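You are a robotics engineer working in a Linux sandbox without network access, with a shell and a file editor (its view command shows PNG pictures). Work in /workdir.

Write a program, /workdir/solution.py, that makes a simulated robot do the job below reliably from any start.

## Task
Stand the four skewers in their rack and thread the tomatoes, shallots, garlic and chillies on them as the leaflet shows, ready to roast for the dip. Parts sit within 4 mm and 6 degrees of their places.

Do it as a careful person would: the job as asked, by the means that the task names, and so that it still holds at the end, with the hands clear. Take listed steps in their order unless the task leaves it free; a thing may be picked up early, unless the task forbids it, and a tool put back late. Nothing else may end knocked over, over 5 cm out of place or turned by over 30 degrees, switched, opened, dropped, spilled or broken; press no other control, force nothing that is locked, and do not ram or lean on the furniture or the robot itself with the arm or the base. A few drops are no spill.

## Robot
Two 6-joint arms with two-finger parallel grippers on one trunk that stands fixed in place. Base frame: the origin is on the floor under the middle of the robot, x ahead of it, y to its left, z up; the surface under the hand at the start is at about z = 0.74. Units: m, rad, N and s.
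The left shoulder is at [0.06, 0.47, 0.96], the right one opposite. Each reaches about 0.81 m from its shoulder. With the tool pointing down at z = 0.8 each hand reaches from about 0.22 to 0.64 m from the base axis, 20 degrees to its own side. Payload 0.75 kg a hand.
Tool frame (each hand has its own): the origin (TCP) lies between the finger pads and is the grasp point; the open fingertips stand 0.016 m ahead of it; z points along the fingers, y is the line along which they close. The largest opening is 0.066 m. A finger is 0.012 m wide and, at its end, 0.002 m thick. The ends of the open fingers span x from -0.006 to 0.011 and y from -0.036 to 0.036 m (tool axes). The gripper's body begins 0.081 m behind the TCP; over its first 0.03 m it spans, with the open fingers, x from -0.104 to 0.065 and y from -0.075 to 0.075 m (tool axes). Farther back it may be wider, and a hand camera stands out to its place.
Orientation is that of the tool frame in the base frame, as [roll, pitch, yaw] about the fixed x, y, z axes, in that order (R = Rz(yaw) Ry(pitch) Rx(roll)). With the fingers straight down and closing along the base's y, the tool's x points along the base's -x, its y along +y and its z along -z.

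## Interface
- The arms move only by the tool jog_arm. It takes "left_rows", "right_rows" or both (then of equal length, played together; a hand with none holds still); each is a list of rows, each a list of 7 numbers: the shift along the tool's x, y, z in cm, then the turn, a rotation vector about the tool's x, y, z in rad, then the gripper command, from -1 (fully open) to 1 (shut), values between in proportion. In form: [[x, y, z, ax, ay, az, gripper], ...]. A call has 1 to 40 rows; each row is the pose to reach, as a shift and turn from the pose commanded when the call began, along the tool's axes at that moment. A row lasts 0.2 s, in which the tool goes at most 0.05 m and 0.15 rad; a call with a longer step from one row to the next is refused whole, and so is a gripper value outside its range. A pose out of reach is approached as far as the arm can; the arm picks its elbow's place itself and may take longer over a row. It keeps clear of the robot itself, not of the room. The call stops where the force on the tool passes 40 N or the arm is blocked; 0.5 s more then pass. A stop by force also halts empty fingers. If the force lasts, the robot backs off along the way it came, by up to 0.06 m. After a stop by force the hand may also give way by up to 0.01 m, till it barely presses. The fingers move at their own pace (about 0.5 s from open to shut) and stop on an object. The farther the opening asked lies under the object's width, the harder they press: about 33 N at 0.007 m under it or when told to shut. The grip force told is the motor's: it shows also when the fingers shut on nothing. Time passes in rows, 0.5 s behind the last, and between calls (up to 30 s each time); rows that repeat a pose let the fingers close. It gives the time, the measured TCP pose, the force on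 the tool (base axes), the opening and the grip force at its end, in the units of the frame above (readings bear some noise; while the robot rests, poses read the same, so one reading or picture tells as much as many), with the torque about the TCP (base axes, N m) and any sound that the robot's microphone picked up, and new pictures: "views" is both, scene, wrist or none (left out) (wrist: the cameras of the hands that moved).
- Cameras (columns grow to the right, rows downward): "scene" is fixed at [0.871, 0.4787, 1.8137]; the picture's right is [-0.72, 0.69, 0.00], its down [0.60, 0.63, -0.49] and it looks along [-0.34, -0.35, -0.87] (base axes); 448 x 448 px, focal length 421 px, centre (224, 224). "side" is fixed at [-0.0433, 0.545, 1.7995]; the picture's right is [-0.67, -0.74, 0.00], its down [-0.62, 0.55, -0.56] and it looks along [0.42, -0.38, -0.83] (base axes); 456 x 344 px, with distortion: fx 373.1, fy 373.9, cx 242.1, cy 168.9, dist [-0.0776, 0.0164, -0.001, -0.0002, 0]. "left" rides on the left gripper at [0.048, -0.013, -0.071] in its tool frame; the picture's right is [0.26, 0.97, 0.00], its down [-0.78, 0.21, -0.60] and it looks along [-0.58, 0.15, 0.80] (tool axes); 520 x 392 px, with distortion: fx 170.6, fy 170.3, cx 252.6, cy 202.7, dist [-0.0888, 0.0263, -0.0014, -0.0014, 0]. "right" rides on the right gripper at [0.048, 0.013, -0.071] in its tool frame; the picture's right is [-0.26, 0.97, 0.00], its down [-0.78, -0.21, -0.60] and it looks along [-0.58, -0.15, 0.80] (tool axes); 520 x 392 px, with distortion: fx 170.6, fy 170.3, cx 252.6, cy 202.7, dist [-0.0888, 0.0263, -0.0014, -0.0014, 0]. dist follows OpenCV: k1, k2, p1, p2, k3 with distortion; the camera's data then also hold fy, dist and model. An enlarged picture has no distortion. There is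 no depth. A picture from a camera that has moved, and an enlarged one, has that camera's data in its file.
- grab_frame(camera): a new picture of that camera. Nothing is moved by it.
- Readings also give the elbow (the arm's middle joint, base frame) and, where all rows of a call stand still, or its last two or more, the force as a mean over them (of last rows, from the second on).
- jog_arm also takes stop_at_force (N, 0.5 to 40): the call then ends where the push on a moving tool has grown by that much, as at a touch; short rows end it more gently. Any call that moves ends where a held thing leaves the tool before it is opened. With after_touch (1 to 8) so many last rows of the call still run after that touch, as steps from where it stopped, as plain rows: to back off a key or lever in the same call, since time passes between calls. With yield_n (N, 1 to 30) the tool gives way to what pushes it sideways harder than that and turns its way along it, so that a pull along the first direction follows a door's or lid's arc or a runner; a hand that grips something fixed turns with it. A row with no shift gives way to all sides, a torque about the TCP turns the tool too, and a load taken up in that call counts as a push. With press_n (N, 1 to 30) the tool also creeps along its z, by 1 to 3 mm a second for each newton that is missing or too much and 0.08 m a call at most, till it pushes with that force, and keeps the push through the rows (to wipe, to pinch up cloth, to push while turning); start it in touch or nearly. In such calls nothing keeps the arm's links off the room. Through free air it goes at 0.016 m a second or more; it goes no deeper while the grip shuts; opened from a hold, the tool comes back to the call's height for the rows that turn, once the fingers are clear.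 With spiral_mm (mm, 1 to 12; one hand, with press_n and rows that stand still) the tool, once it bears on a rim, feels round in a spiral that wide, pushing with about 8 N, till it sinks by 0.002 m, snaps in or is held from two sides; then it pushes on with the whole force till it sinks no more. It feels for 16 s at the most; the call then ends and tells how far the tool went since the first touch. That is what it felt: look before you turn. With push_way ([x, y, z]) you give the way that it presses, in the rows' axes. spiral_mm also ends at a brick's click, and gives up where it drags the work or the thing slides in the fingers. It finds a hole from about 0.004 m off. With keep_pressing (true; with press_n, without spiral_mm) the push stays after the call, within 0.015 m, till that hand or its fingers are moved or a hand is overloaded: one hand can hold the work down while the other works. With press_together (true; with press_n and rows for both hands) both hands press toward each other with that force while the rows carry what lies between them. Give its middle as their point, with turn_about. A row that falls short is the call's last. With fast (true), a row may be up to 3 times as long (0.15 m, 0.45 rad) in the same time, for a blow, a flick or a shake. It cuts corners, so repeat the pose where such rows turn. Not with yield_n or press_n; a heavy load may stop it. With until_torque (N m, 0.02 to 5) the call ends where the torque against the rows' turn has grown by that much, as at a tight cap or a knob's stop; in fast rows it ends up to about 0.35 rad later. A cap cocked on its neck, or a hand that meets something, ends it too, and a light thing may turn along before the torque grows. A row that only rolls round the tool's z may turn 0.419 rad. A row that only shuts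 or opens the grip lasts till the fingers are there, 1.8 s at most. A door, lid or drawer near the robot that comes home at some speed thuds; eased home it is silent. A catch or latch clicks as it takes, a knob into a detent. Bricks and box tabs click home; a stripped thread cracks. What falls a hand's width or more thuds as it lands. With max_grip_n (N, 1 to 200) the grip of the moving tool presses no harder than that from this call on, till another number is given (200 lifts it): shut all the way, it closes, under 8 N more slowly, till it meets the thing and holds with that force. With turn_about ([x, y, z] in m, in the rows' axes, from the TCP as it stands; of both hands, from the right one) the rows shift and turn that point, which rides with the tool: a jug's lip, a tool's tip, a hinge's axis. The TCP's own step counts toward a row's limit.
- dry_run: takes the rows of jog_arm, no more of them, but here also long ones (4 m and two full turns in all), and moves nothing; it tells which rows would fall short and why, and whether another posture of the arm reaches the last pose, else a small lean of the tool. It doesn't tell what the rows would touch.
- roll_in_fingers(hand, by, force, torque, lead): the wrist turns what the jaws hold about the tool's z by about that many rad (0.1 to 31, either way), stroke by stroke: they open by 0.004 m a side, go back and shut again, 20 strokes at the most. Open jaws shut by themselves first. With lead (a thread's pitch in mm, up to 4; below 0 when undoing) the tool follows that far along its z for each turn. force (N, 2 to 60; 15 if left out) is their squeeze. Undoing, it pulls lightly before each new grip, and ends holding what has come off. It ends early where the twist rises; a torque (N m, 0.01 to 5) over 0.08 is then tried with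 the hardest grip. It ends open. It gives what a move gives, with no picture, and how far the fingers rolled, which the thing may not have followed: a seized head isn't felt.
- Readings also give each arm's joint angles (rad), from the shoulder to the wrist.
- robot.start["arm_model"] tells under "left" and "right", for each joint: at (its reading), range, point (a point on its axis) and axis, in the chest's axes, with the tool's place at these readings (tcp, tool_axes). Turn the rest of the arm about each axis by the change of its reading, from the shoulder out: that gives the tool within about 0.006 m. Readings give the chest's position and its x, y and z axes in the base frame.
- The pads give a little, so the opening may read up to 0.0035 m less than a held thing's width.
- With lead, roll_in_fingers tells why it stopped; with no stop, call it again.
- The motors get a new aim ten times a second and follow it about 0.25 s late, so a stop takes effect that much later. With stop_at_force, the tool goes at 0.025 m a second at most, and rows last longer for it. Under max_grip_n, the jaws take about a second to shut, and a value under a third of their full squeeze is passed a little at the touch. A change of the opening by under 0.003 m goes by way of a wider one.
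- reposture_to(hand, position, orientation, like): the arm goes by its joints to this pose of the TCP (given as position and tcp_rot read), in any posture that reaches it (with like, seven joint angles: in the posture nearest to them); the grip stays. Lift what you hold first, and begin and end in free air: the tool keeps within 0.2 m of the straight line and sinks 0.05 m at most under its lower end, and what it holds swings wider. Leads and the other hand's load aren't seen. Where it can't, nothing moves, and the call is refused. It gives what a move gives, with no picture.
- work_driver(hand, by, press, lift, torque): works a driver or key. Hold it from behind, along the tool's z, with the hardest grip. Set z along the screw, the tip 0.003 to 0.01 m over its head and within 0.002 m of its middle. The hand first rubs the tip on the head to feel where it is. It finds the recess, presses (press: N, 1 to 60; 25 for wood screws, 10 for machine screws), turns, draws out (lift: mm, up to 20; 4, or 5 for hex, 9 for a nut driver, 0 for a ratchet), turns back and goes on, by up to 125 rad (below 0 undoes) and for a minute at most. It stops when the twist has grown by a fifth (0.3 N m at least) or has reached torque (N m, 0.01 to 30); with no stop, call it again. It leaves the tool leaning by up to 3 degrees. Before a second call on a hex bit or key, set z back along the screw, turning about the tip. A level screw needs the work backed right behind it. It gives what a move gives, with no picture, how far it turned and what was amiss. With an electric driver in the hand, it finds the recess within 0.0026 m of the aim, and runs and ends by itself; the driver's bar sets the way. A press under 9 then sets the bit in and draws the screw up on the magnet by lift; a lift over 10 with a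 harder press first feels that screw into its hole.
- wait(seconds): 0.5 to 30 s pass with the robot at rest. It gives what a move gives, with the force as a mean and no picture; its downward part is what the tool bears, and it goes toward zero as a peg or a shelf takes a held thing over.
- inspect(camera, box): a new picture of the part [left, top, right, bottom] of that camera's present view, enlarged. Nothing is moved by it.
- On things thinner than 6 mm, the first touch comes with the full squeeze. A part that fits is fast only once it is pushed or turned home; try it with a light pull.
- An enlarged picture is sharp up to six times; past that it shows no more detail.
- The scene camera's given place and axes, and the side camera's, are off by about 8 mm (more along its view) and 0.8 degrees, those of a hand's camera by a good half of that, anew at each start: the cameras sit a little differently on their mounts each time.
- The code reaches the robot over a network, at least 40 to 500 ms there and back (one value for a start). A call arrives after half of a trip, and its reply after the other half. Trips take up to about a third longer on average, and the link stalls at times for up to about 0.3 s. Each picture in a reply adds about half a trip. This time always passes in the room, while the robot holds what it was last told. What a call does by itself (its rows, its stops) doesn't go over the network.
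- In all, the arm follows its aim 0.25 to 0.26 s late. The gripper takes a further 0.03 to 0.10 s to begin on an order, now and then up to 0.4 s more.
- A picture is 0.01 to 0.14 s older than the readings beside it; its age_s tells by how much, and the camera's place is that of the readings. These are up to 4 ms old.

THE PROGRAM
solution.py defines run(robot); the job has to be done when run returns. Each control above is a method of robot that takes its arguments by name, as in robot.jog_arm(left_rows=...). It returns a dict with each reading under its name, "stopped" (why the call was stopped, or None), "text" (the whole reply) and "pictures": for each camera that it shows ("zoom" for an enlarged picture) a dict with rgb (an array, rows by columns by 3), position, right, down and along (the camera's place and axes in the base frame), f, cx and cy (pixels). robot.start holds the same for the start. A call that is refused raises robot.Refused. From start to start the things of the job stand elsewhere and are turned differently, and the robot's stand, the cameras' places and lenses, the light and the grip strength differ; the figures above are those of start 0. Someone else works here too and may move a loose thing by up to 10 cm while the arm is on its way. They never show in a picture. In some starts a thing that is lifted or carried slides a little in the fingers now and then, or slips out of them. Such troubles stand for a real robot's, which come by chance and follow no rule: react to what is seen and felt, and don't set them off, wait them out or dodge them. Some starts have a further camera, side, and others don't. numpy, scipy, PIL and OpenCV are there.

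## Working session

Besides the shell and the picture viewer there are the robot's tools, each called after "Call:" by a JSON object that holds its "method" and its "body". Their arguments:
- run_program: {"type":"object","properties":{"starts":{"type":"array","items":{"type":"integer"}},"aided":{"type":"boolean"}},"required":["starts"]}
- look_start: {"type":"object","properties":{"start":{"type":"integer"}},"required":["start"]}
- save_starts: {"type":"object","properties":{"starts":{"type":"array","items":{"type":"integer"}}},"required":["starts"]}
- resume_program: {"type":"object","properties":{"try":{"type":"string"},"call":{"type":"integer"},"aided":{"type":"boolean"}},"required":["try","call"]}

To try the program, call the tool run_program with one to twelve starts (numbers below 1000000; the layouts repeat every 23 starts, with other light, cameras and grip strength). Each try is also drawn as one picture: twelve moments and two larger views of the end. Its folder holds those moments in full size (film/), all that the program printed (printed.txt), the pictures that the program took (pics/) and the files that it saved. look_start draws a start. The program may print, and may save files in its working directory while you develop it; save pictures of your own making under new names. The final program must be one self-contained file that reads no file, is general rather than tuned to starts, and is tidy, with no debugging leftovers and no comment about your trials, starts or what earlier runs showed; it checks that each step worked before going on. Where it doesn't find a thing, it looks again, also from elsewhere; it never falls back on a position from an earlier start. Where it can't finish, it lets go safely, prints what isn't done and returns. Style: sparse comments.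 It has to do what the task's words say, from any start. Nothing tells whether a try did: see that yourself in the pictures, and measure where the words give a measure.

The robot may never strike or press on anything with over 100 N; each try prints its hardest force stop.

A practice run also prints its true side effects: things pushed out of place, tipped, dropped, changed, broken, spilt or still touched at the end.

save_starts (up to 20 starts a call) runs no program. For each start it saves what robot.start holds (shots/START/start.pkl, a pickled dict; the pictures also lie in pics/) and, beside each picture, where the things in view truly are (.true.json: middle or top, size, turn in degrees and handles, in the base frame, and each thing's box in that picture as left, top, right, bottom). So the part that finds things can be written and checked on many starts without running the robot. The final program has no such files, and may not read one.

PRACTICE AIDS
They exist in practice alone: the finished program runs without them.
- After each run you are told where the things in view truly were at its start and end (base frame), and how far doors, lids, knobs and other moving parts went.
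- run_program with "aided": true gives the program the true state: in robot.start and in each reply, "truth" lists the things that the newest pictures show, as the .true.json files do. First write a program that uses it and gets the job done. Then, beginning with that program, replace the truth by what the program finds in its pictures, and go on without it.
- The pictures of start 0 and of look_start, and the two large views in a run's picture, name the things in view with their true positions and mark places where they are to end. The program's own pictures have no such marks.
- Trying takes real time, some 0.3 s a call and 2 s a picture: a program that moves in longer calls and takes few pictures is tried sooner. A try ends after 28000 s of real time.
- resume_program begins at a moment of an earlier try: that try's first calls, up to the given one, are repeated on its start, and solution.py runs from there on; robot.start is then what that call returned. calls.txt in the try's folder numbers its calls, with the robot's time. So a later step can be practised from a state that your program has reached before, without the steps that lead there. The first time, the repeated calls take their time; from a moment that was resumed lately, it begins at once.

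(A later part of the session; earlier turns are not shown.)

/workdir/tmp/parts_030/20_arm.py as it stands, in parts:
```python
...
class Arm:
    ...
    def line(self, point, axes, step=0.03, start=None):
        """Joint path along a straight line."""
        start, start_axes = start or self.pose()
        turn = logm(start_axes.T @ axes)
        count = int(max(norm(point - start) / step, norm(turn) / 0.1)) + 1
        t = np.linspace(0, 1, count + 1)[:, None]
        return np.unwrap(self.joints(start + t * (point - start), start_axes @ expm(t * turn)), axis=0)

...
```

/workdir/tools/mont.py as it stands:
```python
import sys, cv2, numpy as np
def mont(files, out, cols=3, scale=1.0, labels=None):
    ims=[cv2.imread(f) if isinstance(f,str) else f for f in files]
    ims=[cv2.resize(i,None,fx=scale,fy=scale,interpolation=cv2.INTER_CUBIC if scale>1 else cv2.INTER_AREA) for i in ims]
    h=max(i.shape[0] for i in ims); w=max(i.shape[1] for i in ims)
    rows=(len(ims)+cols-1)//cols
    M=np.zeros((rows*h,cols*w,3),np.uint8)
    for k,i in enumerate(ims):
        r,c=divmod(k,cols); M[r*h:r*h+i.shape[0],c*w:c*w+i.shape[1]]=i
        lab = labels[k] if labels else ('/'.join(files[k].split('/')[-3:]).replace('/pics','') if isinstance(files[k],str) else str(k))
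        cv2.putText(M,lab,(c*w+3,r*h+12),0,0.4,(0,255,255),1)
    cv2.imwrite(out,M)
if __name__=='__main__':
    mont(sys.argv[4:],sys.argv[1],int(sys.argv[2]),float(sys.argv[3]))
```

```bash
cd /workdir; cat parts/70_plan.py
```

```text
AZIMUTHS, TILTS = rad(np.arange(0, 360, 10)), rad([-12, 0, 10, 20, 28, 35, 42, 50])
AZIMUTH, TILT = lattice(AZIMUTHS, TILTS).T
HOVER, SWEEP = 0.045, 0.014
LEAN, HALF_TIPPED = rad(25), np.cos(rad(66))
Grips = namedtuple('Grips', 'pose width cost nudge')
Grip = namedtuple('Grip', 'cost arm pose widest opening use sweep')
Goal = namedtuple('Goal', 'point yaw lift skewer')
DIRECT, INDIRECT, NUDGE = 'direct', 'indirect', 'nudge'


def grips_of(thing):
    """Tool poses in a thing's own frame, the width that each grips, how poor a grip it is,
    and whether it is only fit to nudge the thing into line with the fingers."""
    kind = thing.kind
    tilt = 1.3 * TILT + rad(50) if thing.fallen() else TILT
    axes = tool_axes(AZIMUTH, tilt)
    depth = min(kind.half - 0.0025, 0.009) / (np.abs(np.cos(tilt)) + np.abs(np.sin(tilt)))
    if kind.pointed and thing.pose.axes[2, 2] < HALF_TIPPED:
        depth = 0.4 * depth
    pad = np.c_[0.003 + np.sign(tilt) * np.maximum(0.006 - depth, 0), 0 * depth, 0.016 - depth]
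    point = kind.grip * UP - (axes @ pad[..., None])[..., 0]
    along, across = kind.points @ heading(AZIMUTH).T, kind.points @ heading(AZIMUTH + np.pi / 2).T
    width = 2 * (np.abs(across) * (np.abs(along) < 0.013)).max(0)
    askew = np.abs(wrap(AZIMUTH, np.pi))
    cost = np.where(kind.pointed & (askew > rad(55)), np.inf, kind.fussy * np.sin(2 * askew) ** 2)
    if kind is SKEWER:
        cost += 0.6 * (tilt / rad(40)) ** 2 + 4 * ramp(tilt, rad(20), 0) + 30 * (axes[..., 1] @ thing.pose.axes[2]) ** 2
    else:
        cost += 1.5 * (tilt / rad(40)) ** 2 + 3 * ramp(tilt, rad(36), rad(50))
    grips = Grips(Pose(point, axes), width, cost, kind.pointed & (askew > rad(15)))
    return leaning_grips(thing, grips) if thing.tipped else grips


def leaning_grips(thing, grips):
    """Grips on a tipped vegetable: leaning towards the side that is to come up, or square to its flat faces."""
    own, side = thing.pose.axes, thing.next_up()
    lean = np.arccos(own[2] @ side)
    if thing.kind.pointed and np.cos(lean) < HALF_TIPPED:
        lean = wrap(lean, np.pi / 2)
    lean = np.clip(lean, -LEAN, LEAN)
    frame = expm(unit(np.cross(UP, own @ side)) * lean) @ rot(2, np.arctan2(own[1, 0], own[0, 0]))
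    point, axes = carry((np.zeros(3), frame), grips.pose)
    corners = np.repeat(lattice([-0.003, 0.009], [-1, 1], [0.016])[None], len(TILT), 0)
    corners[..., 1] *= grips.width[:, None] / 2 + 0.006
    sunk = (thing.kind.points @ own[2]).min() - point[:, 2] - (corners * axes[:, None, 2]).sum(-1).min(-1)
    point = point + axes[..., 2] * (np.maximum(sunk, 0) / np.minimum(axes[:, 2, 2], -0.3))[:, None]
    pose = carry((np.zeros(3), own.T), (point, axes))
    return grips._replace(pose=pose, cost=0.5 * grips.cost + 300 * np.maximum(sunk, 0))


def pick_from(pose, index):
    return Pose(pose[0][index], pose[1][index])


def effort(arm, pose, lift, opening, beads, shutting=False):
    """How hard it is to come down to each of these tool poses from that much higher."""
    spare = np.minimum(arm.spare(*pose), arm.spare(*lifted(pose, lift)))
    cost = np.where(spare > 0.15, 4 * ramp(spare, 1, 0.15) ** 2, np.inf)
    near = np.flatnonzero(spare > 0.15)
    pose, opening = pick_from(pose, near), np.broadcast_to(opening, len(spare))[near]
    gap = np.min([clearance(arm, lifted(pose, height), opening, beads, None, shutting) + 0.1 * height
                  for height in np.linspace(0, np.max(lift), int(np.max(lift) / 0.04) + 1)], 0)
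    cost[near] += 2 * (np.maximum(0.012 - gap, 0) / 0.012) ** 2 + 15 * ramp(gap, 0.002, -0.002)
    for posture in arm.shunned:
        cost[near] += 2 * np.exp(-(norm(arm.joints(*pose) - posture) / 0.35) ** 2)
    return cost


def pick_effort(scene, arm, thing):
    """The effort of each grip on a thing where it is, and the opening to come down with."""
    beads = scene.obstacles([thing] + (scene.stack(thing.socket) if thing.socket is not None else []))
    grips = grips_of(thing)
    pose = carry(thing.pose, grips.pose)
    margins = np.array([0.008] if thing.tipped else [0.018, 0.008])
    costs = [effort(arm, pose, HOVER, grips.width + margin, beads, True) + 0.008 / margin for margin in margins]
    return np.min(costs, 0) + grips.cost, grips.width + margins[np.argmin(costs, 0)]


def sweep_poses(scene, thing, pose, side):
    """Where a finger slips in between a thing and a rim, and where it has pushed the thing clear."""
    way = side * unit(pose.axes[..., 1] * [1, 1, 0])
    height = max(TABLE + RIM - 0.005 + thing.kind.half - thing.point[2], 0)
    length = np.clip((thing.point[0] - scene.front + 0.02) / np.maximum(-way[..., :1], 1e-6), 0.004, SWEEP)
    return Pose(pose.point + 0.0028 * way + height * UP, pose.axes), Pose(pose.point + length * way, pose.axes)


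def sweep_effort(scene, arm, thing, side):
    """The effort of each grip that first sweeps a thing towards that side, and its opening."""
    grips, beads = grips_of(thing), scene.obstacles([thing])
    pose = carry(thing.pose, grips.pose)
    first, last = sweep_poses(scene, thing, pose, side)
    openings = grips.width + 0.008
    tall = beads[beads[:, 2] + beads[:, 3] > TABLE + RIM + 0.0045]
    costs = effort(arm, first, HOVER, openings, tall), effort(arm, last, HOVER, openings, beads, True)
    curtailed = norm(last.point - pose.point) < SWEEP - 1e-6
    extra = np.where(curtailed, np.where(grips.nudge, np.inf, 1), 2 * grips.nudge)
    return np.max(costs, 0) + grips.cost + extra, openings


def goal_yaws(kind, goal):
    return AZIMUTHS if not kind.period else goal.yaw + np.arange(0, 6, kind.period)


def shortfall(goal, pose):
    """How far above its goal a vegetable has to be let go for the skewer's tip to clear the palm."""
    if goal.skewer is None:
        return np.zeros(pose.point.shape[:-1])
    tip = goal.skewer.point + SKEWER.length * UP
    return np.maximum(((pose.point - tip) * pose.axes[..., 2]).sum(-1) - 0.074, 0) / -pose.axes[..., 2, 2]


def goal_effort(scene, arm, thing, goal, pose, width):
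    beads = scene.obstacles([thing] + (scene.stack(goal.skewer.socket) if goal.skewer else []))
    short = shortfall(goal, pose)
    level = pose.axes[..., 2, 2] > -0.4
    return effort(arm, lifted(pose, short), goal.lift - short, width + 0.012, beads) + 50 * short + 30 * level


def put_effort(scene, arm, thing, goal):
    """The effort of bringing a thing to its goal with each grip."""
    grips = grips_of(thing)
    pose = carry(Pose(goal.point, rot(2, goal.yaw)), grips.pose)
    cost = goal_effort(scene, arm, thing, goal, pose, grips.width).reshape(len(AZIMUTHS), -1)
    turns = np.round((goal_yaws(thing.kind, goal) - goal.yaw) / AZIMUTHS[1]).astype(int)
    return np.min([np.roll(cost, -turn, 0) for turn in turns], 0).ravel()


def free_places(scene, arms, thing, keep_off=(), enough=0.04):
    """Places with room for a vegetable, those first that both arms reach."""
    kind, beads = thing.kind, scene.obstacles([thing])
    points = lattice(np.arange(scene.front + 0.02, 0.6, 0.02), np.arange(-0.3, 0.45, 0.02), [0.0])
    room = (norm(points[:, None, :2] - beads[:, :2]) - beads[:, 3]).min(-1) - kind.reach
    room = np.minimum(room, points[:, 0] - scene.front + 0.02)
    for place in [scene.rack, *keep_off]:
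        room = np.minimum(room, beyond(place, RACK_SIZE, points) - kind.reach - 0.01)
    far = np.max([norm((points - arm.base)[:, :2]) for arm in arms], 0)
    chosen = []
    for k in np.argsort(far - np.minimum(room / enough, 1) * enough ** 2 / 0.04):
        if room[k] > 0.012 and len(chosen) < 24 and all(norm(points[k] - p) > 0.035 for p in chosen):
            chosen.append(points[k])
    if not chosen:
        raise Trouble('no free place to lay a %s down' % kind.name)
    return chosen + scene.floor(np.array(chosen))[:, None] * UP


class Stops:
    """Free places to lay a vegetable down on its way, and the effort of each grip at each heading there."""

    def __init__(self, scene, arms, thing, keep_off=()):
        grips, beads = grips_of(thing), scene.obstacles([thing])
        self.points = free_places(scene, arms, thing, keep_off) + (thing.kind is not SKEWER) * thing.kind.half * UP
        self.costs = {}
        for arm in arms:
            cost = np.array([effort(arm, Pose(point + grips.pose.point, grips.pose.axes), HOVER,
                                    grips.width.min() + 0.02, beads) for point in self.points])
            cost = cost.reshape(len(cost), len(AZIMUTHS), -1)
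            turned = np.stack([np.roll(cost, -turn, 1) for turn in range(len(AZIMUTHS))], 1)
            self.costs[arm] = turned.reshape(len(cost), len(AZIMUTHS), -1)


def onward(scene, arms, thing, goal, stops):
    """For each stop and heading, the effort of taking the thing up again and to its goal."""
    grips = grips_of(thing)
    extra = np.where(grips.nudge, np.inf, grips.cost)
    if goal is None:
        return np.minimum((stops.costs[arms[0]] + extra).min(-1), 5)
    return np.min([(stops.costs[arm] + extra + put_effort(scene, arm, thing, goal)).min(-1) for arm in arms], 0)


def best_grip(thing, arm, costs, openings, use, sweep=0):
    grips, k = grips_of(thing), costs.argmin()
    width = grips.width.min() if thing.kind.pointed and not grips.nudge[k] else grips.width[k]
    use = NUDGE if grips.nudge[k] else use
    return Grip(costs[k], arm, pick_from(grips.pose, k), width + 0.0015, openings[k], use, sweep)


def cheapest(options):
    return min(options, key=lambda option: option.cost)


def choose_grip(scene, arms, thing, goal, keep_off=()):
    """The best grip on a thing: one that takes it straight to its goal or to a stop,
    that nudges it into line, or that sweeps it off a rim."""
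    kind, loose, nudge = thing.kind, thing.socket is None, grips_of(thing).nudge
    picks = [(arm, *pick_effort(scene, arm, thing)) for arm in arms]
    easiest = min((costs + 3 * nudge).min() for _, costs, _ in picks) + 12 * thing.hemmed
    if kind.pointed and loose and easiest > 4:
        sweep = cheapest(best_grip(thing, arm, *sweep_effort(scene, arm, thing, side), INDIRECT, side)
                         for arm in arms for side in (-1, 1))
        if sweep.cost + 2.5 < easiest:
            return sweep
    options = [best_grip(thing, arm, np.where(nudge & loose, costs + 7, np.inf), openings, NUDGE)
               for arm, costs, openings in picks]
    picks = [(arm, np.where(nudge, np.inf, costs), openings) for arm, costs, openings in picks]
    if thing.tipped or thing.fallen():
        options += [best_grip(thing, arm, costs + 5 * thing.fallen(), openings, INDIRECT)
                    for arm, costs, openings in picks]
    if goal and not thing.tipped:
        options += [best_grip(thing, arm, costs + put_effort(scene, arm, thing, goal), openings, DIRECT)
                    for arm, costs, openings in picks]
    if kind is not SKEWER and not thing.tipped and cheapest(options).cost > 5:
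        stops = Stops(scene, arms, thing, keep_off)
        rest = onward(scene, arms, thing, goal, stops)[..., None]
        options += [best_grip(thing, arm, costs + (stops.costs[arm] + rest).min((0, 1)) + 4, openings, INDIRECT)
                    for arm, costs, openings in picks]
    if cheapest(options).cost > 45:
        raise Trouble('no way to bring a %s to its place' % kind.name)
    return cheapest(options)


def choose_stop(scene, arms, arm, goal, keep_off=()):
    """Where to lay down what the arm holds."""
    thing = arm.load
    stops = Stops(scene, arms, thing, keep_off)
    rest = onward(scene, arms, thing, goal, stops)
    places = Pose(np.repeat(stops.points, len(AZIMUTHS), 0), np.tile(rot(2, AZIMUTHS), (len(stops.points), 1, 1)))
    cost = effort(arm, carry(places, invert(arm.hold)), HOVER, arm.width + 0.016, scene.obstacles([thing]))
    best = np.argmin(cost + np.minimum(rest, 100).ravel())
    if not np.isfinite(cost[best]):
        raise Trouble('no place in reach to lay a %s down' % thing.kind.name)
    return Goal(places.point[best], yaw_of(places.axes[best]), HOVER, None)


def choose_righting(scene, arms, arm, side, keep_off=()):
    """The tool pose that lays the load down in the open with that side as far up as may be."""
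    thing = arm.load
    tilt, lean = rad(lattice(np.arange(-35, 46, 5), np.arange(-50, 51, 5))).T
    own = tool_axes(0.0, tilt, lean) @ arm.hold.axes
    miss = np.arccos(np.clip(own[:, 2] @ side, -1, 1))
    cost = 12 * miss + 2 * (tilt ** 2 + lean ** 2) + 8 * thing.kind.pointed * np.abs(own[:, 2, 0])
    best = np.argsort(cost)[[0, 1, 2, 4, 8, 16, 32]]
    places = free_places(scene, arms, thing, keep_off, 0.08)[::2]
    k, azimuth, place = lattice(best, np.arange(len(AZIMUTHS)), np.arange(len(places))).T
    axes = rot(2, AZIMUTHS[azimuth]) @ own[k]
    lowest = np.r_[thing.kind.points, moved(np.concatenate(fingers(arm.width)[::2]), invert(arm.hold))]
    points = places[place] - (axes[:, 2] @ lowest.T).min(-1)[:, None] * UP
    poses = carry((points, axes), invert(arm.hold))
    radial = (unit((points - arm.base) * [1, 1, 0]) * unit(poses.axes[..., 1] * [1, 1, 0])).sum(-1)
    cost = cost[k] + 0.1 * place + 12 * thing.kind.pointed * radial ** 2
    cost += effort(arm, poses, HOVER, arm.width + 0.01, scene.obstacles([thing]))
    if not np.isfinite(cost.min()):
        raise Trouble('no place in reach to set a %s upright' % thing.kind.name)
    note('  righting', np.degrees([tilt, lean, miss])[:, k[cost.argmin()]], points[cost.argmin()], radial[cost.argmin()], cost.min())  # dev
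    return pick_from(poses, cost.argmin())


def choose_turn(scene, arms, arm):
    """The tool pose that lays a fallen skewer down in the open with its tip towards the arm."""
    skewer = arm.load
    places = free_places(scene, arms, skewer, (), 0.08)
    place, turn = lattice(np.arange(len(places)), np.arange(-2, 3)).T
    yaws = np.arctan2(*(arm.base - places[place]).T[1::-1]) + 0.4 * turn
    axes = rot(2, yaws - np.arctan2(*skewer.pose.axes[1::-1, 2])) @ skewer.pose.axes
    feet = places[place] - SKEWER.grip * heading(yaws) - (axes[:, 2] @ SKEWER.disc.T).min(-1)[:, None] * UP
    poses = carry((feet, axes), invert(arm.hold))
    beads = scene.obstacles([skewer])
    gaps = clearance(arm, lifted(poses, 0.01), 0.02, beads, moved(SKEWER.beads, arm.hold))
    cost = effort(arm, poses, HOVER, 0.02, beads) + 0.3 * turn ** 2 + 0.1 * place + 10 * ramp(gaps, 0.008, 0)
    if not np.isfinite(cost.min()):
        raise Trouble('no place in reach to turn a skewer round')
    return pick_from(poses, cost.argmin())


def rack_efforts(scene, arms, points, yaws):
    """How awkward the sockets of racks at these places are for threading (left) and for skewers (right)."""
    sockets = points[:, None] * [1, 1, 0] + SOCKETS[:, :1] * heading(yaws)[:, None]
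    left, right = arms
    outward = np.arctan2(*(sockets - right.base)[..., 1::-1].transpose(2, 0, 1))
    along = (yaws + TIP_ANGLE if scene.mounted() else tip_heading(yaws))[:, None] + 0 * outward
    total = 0
    for arm, azimuth, tilts, heights in ((left, along, (0, 10, 20, 28, 35), (0.87, 0.945)),
                                         (right, outward, (20, 28, 35, 42, 50), (0.825, 0.875))):
        costs = []
        for tilt in tilts:
            axes = tool_axes(azimuth, rad(tilt))
            spare = np.min([arm.spare(sockets + z * UP, axes) for z in heights], 0)
            beyond_reach = np.maximum(norm(sockets + heights[1] * UP - HAND * axes[..., 2] - arm.base) - 0.6, 0)
            costs.append(8 * ramp(spare, 1.1, 0.3) ** 2 + 150 * beyond_reach + 1.2 * ((tilt - tilts[0]) / 30) ** 2)
        total = total + np.min(costs, 0).sum(-1)
    return total


Drag = namedtuple('Drag', 'cost arm grip way blocking')


def dragged(rack, arms, shifts, steps=10):
    """The ways of a rack drawn by points that far along it; it trails like a cart."""
    grips = rack.point + arms[:, None] * heading(rack.yaw)
    yaws = [np.full(len(arms), rack.yaw)]
    for _ in range(steps):
        across = (shifts * heading(yaws[-1] + np.pi / 2)).sum(-1) / steps
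        yaws.append(yaws[-1] + across * arms / (arms ** 2 + 0.08 ** 2))
    yaws = np.array(yaws).T
    grips = grips[:, None] + shifts[:, None] * np.linspace(0, 1, steps + 1)[:, None]
    return grips - arms[:, None, None] * heading(yaws), yaws


def rack_grip(scene, arms, along, way):
    """The best grip on that socket for drawing the rack that way."""
    axes = tool_axes(AZIMUTH, TILT)
    grips = Pose([along, 0, SOCKET_TOP - 0.008] - axes @ [0.003, 0, 0.008], axes)
    beads = scene.obstacles([t for t in scene.loose(*KINDS) if beyond(way[0], RACK_SIZE, t.point) > 0.06]
                            + scene.mounted(), rack=False)
    aboard = [moved(t.kind.beads, t.pose) for t in scene.mounted()]
    ends = [carry(upright(place), grips) for place in way[::5]]
    pull = unit(ends[-1].point - ends[0].point)
    cost = (TILT / rad(40)) ** 2 + 1.5 * (1 - (ends[1].axes[..., 1] * pull).sum(-1) ** 2)
    costs = [cost + np.max([effort(arm, end, HOVER, 0.05, np.concatenate([beads] + aboard * (end is ends[0])))
                            for end in ends], 0) for arm in arms]
    side, index = np.unravel_index(np.argmin(costs), np.shape(costs))
    return costs[side][index], arms[side], pick_from(grips, index)


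def choose_drag(scene, arms):
    """The drag that best brings the rack into both arms' reach, or None if it stands well."""
    rack = scene.rack
    along, x, y = lattice(SOCKETS[:, 0], *[np.arange(-0.18, 0.181, 0.015)] * 2).T
    points, yaws = dragged(rack, along, np.c_[x, y, 0 * x])
    edge = rim(RACK_SIZE, 0, 0, 0)[::4, :3]
    outlines = points[:, ::2, None] + edge @ rot(2, -yaws[:, ::2])
    room = np.minimum(scene.over_trays(outlines), outlines[..., 0] - scene.front + 0.03).min(-1)
    free = np.flatnonzero(room[:, 1:].min(-1) > min(room[0, 0] - 0.001, 0.012))
    costs = rack_efforts(scene, arms, points[free, -1], yaws[free, -1]) + 8 * np.hypot(x, y)[free] + 3
    loose = scene.loose(*KINDS)
    spots = np.array([t.point for t in loose]).reshape(-1, 3)
    local = ((spots - points[free, :, None]) @ rot(2, yaws[free]))
    hit = outside(local, RACK_SIZE).min(1) < np.array([t.kind.reach + 0.008 for t in loose])
    costs += 1.5 * hit.sum(-1)
    as_is = rack_efforts(scene, arms, rack.point[None], np.array([rack.yaw]))[0]
    best = Drag(as_is - 6 * bool(scene.mounted()), None, None, None, None)
    for k in np.argsort(costs)[:60]:
        if costs[k] < best.cost:
            way = [Place(*place) for place in zip(points[free[k]], yaws[free[k]])]
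            cost, arm, grip = rack_grip(scene, arms, along[free[k]], way)
            if costs[k] + cost < best.cost:
                best = Drag(costs[k] + cost, arm, grip, way, [t for t, h in zip(loose, hit[k]) if h])
    note('  drag cost', best.cost)  # dev
    return best if best.arm else None


def vantage(scene, arm, point, height, near, insistence, sights):
    """A tool pose at that height that views a point along one of the sights, not far from the joint angles near."""
    axes = tool_axes(*lattice(AZIMUTHS, rad([-45, -32, -20, -10, 0, 15, 30, 45])).T)
    eye, sight = axes @ arm.eye()[0], axes @ unit(np.array([-0.14, 0, 1]))
    pose = Pose(point - eye - sight * (point[2] - height - eye[:, 2:]) / sight[:, 2:], axes)
    cost = (effort(arm, pose, 0, WIDEST, scene.obstacles([arm.load]))
            + insistence * (1 - (sight @ np.transpose(sights)).max(-1)) + 0.5 * norm(arm.joints(*pose) - near)
            + 60 * bool(arm.load) * np.maximum(scene.front - pose.point[:, 0], 0))
    if not np.isfinite(cost.min()):
        raise Trouble('a place is out of sight of the %s hand' % arm.side)
    return pick_from(pose, cost.argmin())


def asides(arm, pose):
    """Two poses in reach beside this one, from which the load does not hide what is under it."""
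    ahead = np.arctan2(-pose.axes[0, 1], pose.axes[1, 1])
    radius, turn = lattice([0.035, 0.024], rad(np.arange(-90, 91, 30))).T
    points = pose.point + radius[:, None] * heading(ahead + turn) + 0.004 * UP
    spare = arm.spare(points, pose.axes)
    good = points[spare >= min(max(arm.spare(*pose) - 0.15, 0.1), 0.85, np.sort(spare)[-2])]
    pair = np.unravel_index(norm(good - good[:, None]).argmax(), (len(good), len(good)))
    return [Pose(good[k], pose.axes) for k in pair]


def raised(arm, pose, height, spare=1):
    """The pose taken up to that height, and drawn in as far as the arm's reach asks."""
    point = pose.point + max(height - pose.point[2], 0) * UP
    inward = unit((arm.base - point + HAND * pose.axes[:, 2]) * [1, 1, 0])
    points = point + np.arange(0, 0.15, 0.005)[:, None] * inward
    spare = np.minimum(arm.spare(points, pose.axes), min(arm.spare(*pose), spare) - 1e-6)
    return Pose(points[spare.argmax()], pose.axes)


def route(scene, arm, goal, opening):
    """A clear joint path: up, across and down."""
    start = arm.pose()
    beads = scene.obstacles([arm.load])
    load = moved(arm.load.kind.beads, arm.hold) if arm.load else None
    best = -np.inf, None
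    for height in (0, 0.85, 0.9, 0.95, 0.99, 1.03, 1.08):
        up, down = (arm.line(*raised(arm, end, height), start=end) for end in (start, goal))
        a, b = up[-1], down[-1]
        across = np.linspace(a, b, int(max(np.abs(b - a) / [0.06, 0.06, 0.06, 0.12, 0.12, 0.12])) + 2)
        path = np.clip(np.r_[up[1:], across, down[-2::-1]], JOINT_MIN, JOINT_MAX)
        poses = arm.pose(np.r_[[arm.q], path])
        gaps = clearance(arm, poses, opening, beads, load)
        wanted = np.min([gaps[k] + 0.25 * norm(poses.point - poses.point[k]) for k in (0, -1)], 0)
        dip = poses.point[:, 2].min() - min(start.point[2], goal.point[2], 0.85) + 0.005
        margin = min((gaps - np.minimum(wanted, 0.025)).min() + 0.002, dip)
        if margin > best[0]:
            best = margin, path
        if margin > 0:
            break
    return best[1]
```

```bash
cd /workdir; ls runs | grep -E "^030" ; ls runs/030_start22/pics | head -8; for s in $(seq 0 19); do ls shots/$s/pics/*scene*.png | head -1; done | head -3; f=""; for s in $(seq 0 19); do f="$f $(ls shots/$s/pics/*scene*.png | head -1)"; done; for s in 20 21 22; do f="$f $(ls runs/030_start$s/pics/*scene*.png | head -1)"; done; echo $f | wc -w; python tools/mont.py tmp/rooms_a.png 4 0.9 $(echo $f | cut -d' ' -f1-12); python tools/mont.py tmp/rooms_b.png 4 0.9 $(echo $f | cut -d' ' -f13-23)
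```

```text
030_start20
030_start21
030_start22
030_start55
030_start56
030_start57
030_start58
030_start59
030_start60
030_start61
030_start62
030_start63
000_left.json
000_left.png
000_right.json
000_right.png
000_scene.json
000_scene.png
000_side.json
000_side.png
shots/0/pics/000_scene.png
shots/1/pics/000_scene.png
shots/2/pics/000_scene.png
23
```

View /workdir/tmp/rooms_a.png

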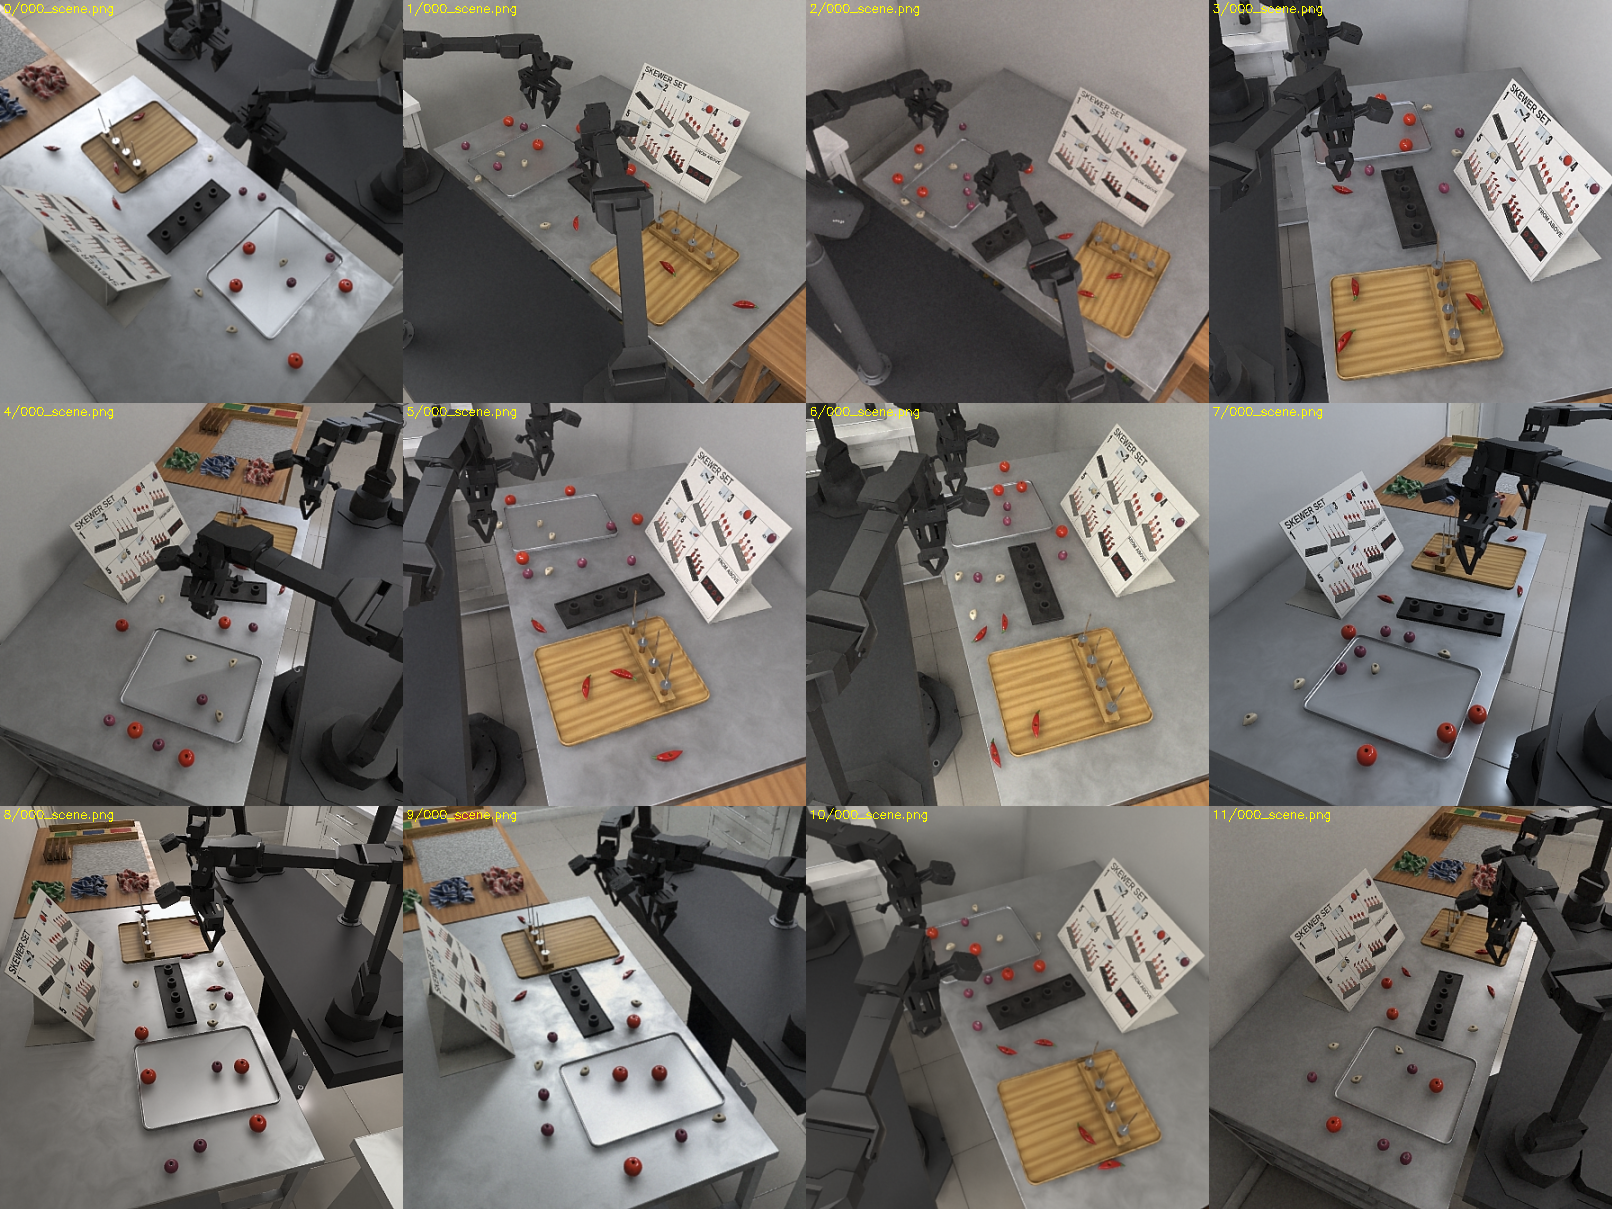

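View /workdir/tmp/rooms_b.png

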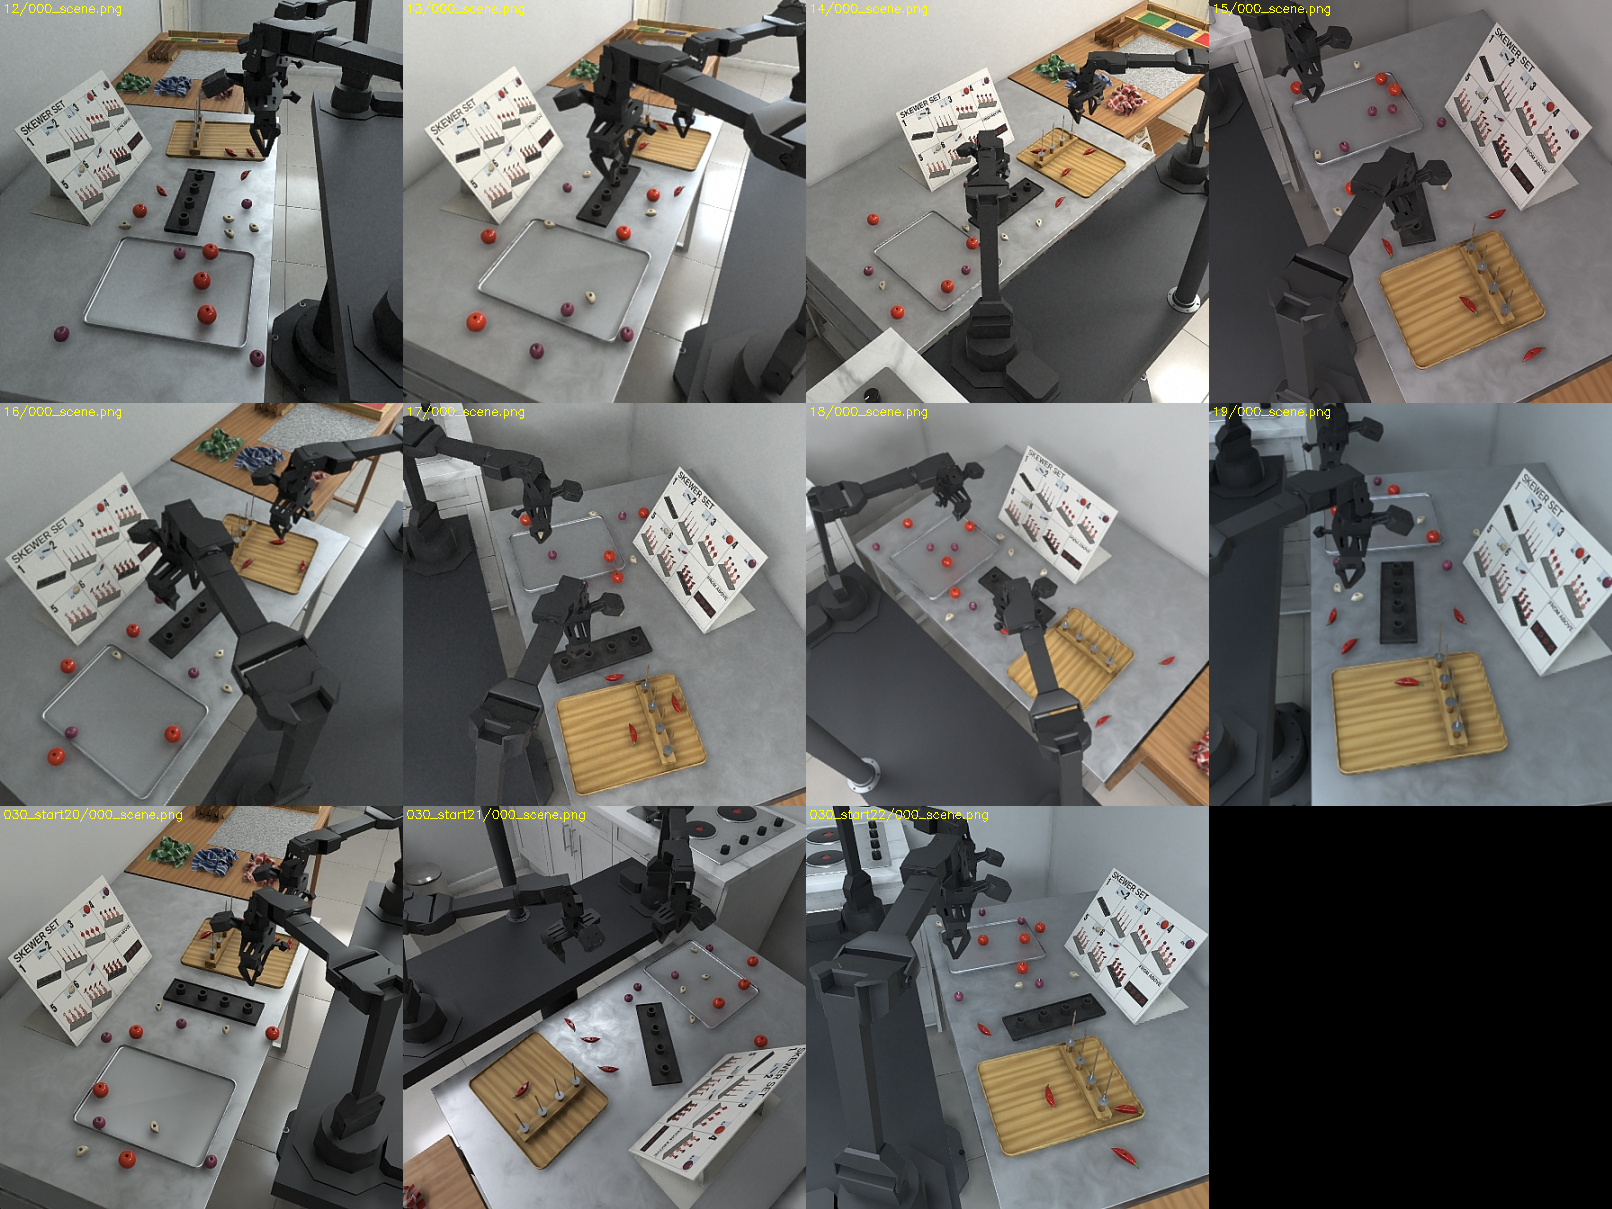

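```bash
cd /workdir; f=""; for s in $(seq 0 19); do g=$(ls shots/$s/pics/*side*.png 2>/dev/null| head -1); f="$f $g"; done; for s in 20 21 22; do f="$f $(ls runs/030_start$s/pics/*side*.png 2>/dev/null | head -1)"; done; echo $f | wc -w; python tools/mont.py tmp/rooms_c.png 4 0.85 $f; python tools/mont.py tmp/rooms_d.png 2 2 runs/030_start22/pics/000_scene.png runs/030_start22/pics/000_side.png; cat runs/030_start22/pics/000_side.json; cat runs/032_start22/pics/543_zoom.json; cat runs/032_start22/pics/542_left.json
```

```text
23
{"position": [0.0206, -1.35, 1.9699], "right": [0.9658, -0.2593, 0.0], "down": [-0.1627, -0.6062, -0.7785], "along": [0.2018, 0.7519, -0.6277], "f": 454.4, "cx": 242.1, "cy": 168.9, "fy": 455.4, "dist": [-0.0776, 0.0164, -0.001, -0.0002, 0], "model": "radial", "age_s": 0.047}{"position": [0.0206, -1.35, 1.9699], "right": [0.9658, -0.2593, 0.0], "down": [-0.1627, -0.6062, -0.7785], "along": [0.2018, 0.7519, -0.6277], "f": 1194.0, "cx": 393.6, "cy": 422.6, "age_s": 0.022}{"position": [0.279, 0.5448, 0.9011], "right": [-0.9824, -0.1827, -0.0386], "down": [-0.18, 0.8717, 0.4556], "along": [-0.0496, 0.4546, -0.8893], "f": 170.6, "cx": 252.6, "cy": 202.7, "fy": 170.3, "dist": [-0.0888, 0.0263, -0.0014, -0.0014, 0], "model": "radial", "age_s": 0.028}
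```

View /workdir/tmp/rooms_c.png

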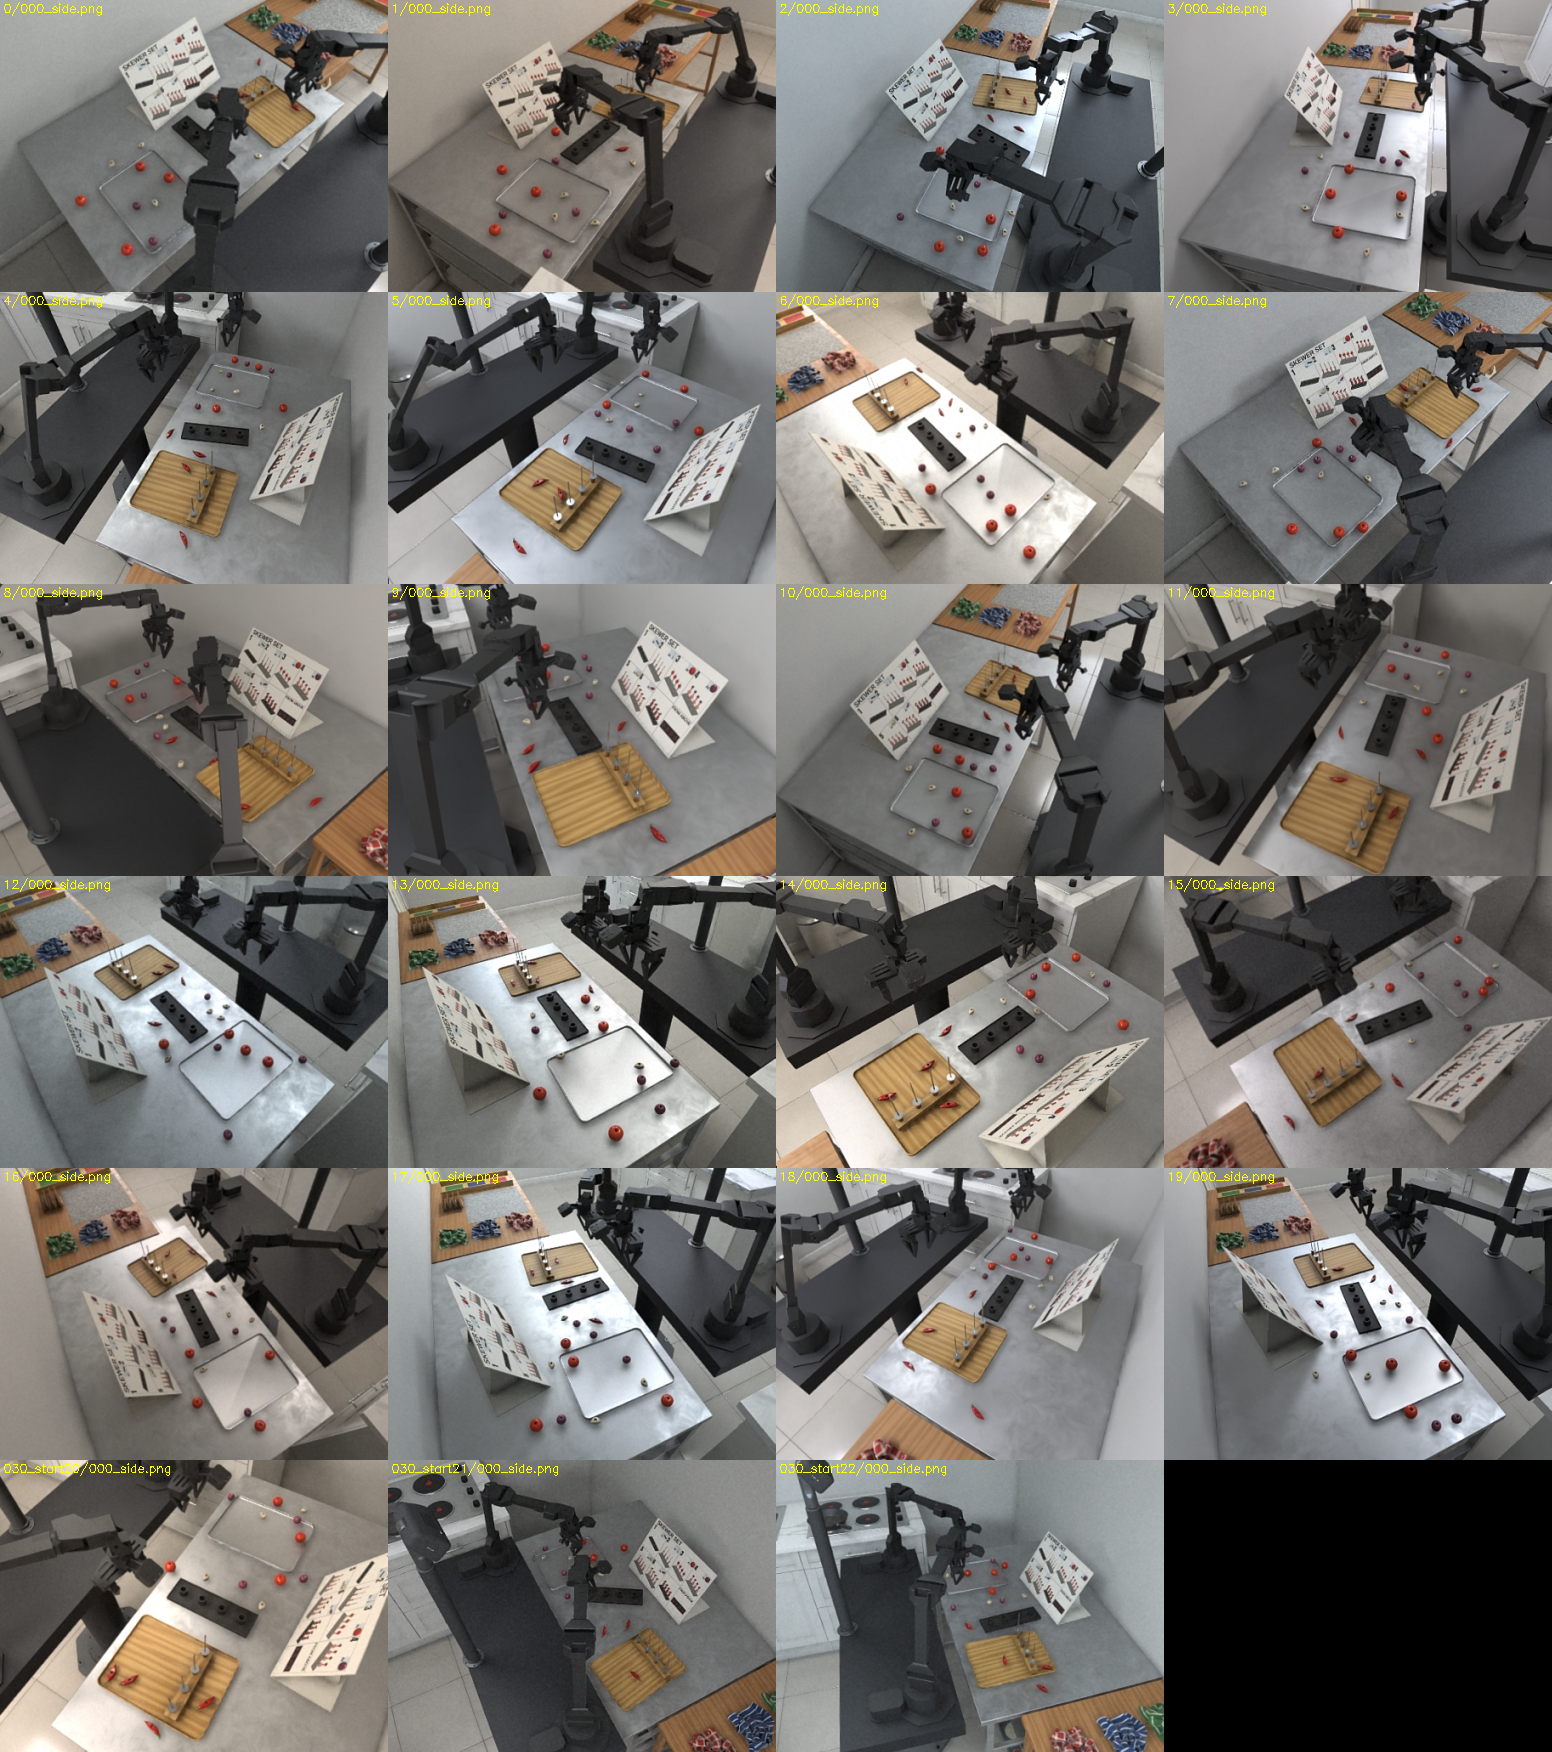

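```bash
cd /workdir; cat > tmp/t50.py <<'E'
import cv2, numpy as np, sys
sys.path.insert(0,'tools')
from mont import mont
items=[('runs/032_start22/pics/541_scene.png',(70,70)),('runs/032_start22/pics/543_zoom.png',(170,150)),
('shots/14/pics/000_scene.png',(50,330)),('shots/14/pics/000_side.png',(340,0)),
('shots/8/pics/000_scene.png',(348,330)),('shots/8/pics/000_side.png',(30,40)),
('shots/6/pics/000_scene.png',(70,0)),('shots/6/pics/000_side.png',(356,180)),
('runs/030_start21/pics/000_scene.png',(310,30)),('runs/030_start21/pics/000_side.png',(100,20)),
('shots/5/pics/000_side.png',(240,0)),('shots/13/pics/000_side.png',(356,170))]
ims=[];labs=[]
for f,(x,y) in items:
    im=cv2.imread(f)[y:y+100,x:x+100]
    im=cv2.resize(im,None,fx=4,fy=4,interpolation=cv2.INTER_CUBIC)
    for k in range(0,100,10):
        cv2.line(im,(4*k,392),(4*k,400),(0,255,255),1); cv2.line(im,(0,4*k),(8,4*k),(0,255,255),1)
    ims.append(im); labs.append(f.split('/')[1]+' '+f.split('_')[-1][:-4]+' %d,%d'%(x,y))
mont(ims,'tmp/corner.png',4,1.0,labs)
E
python tmp/t50.py
```

```text
(no output)
```

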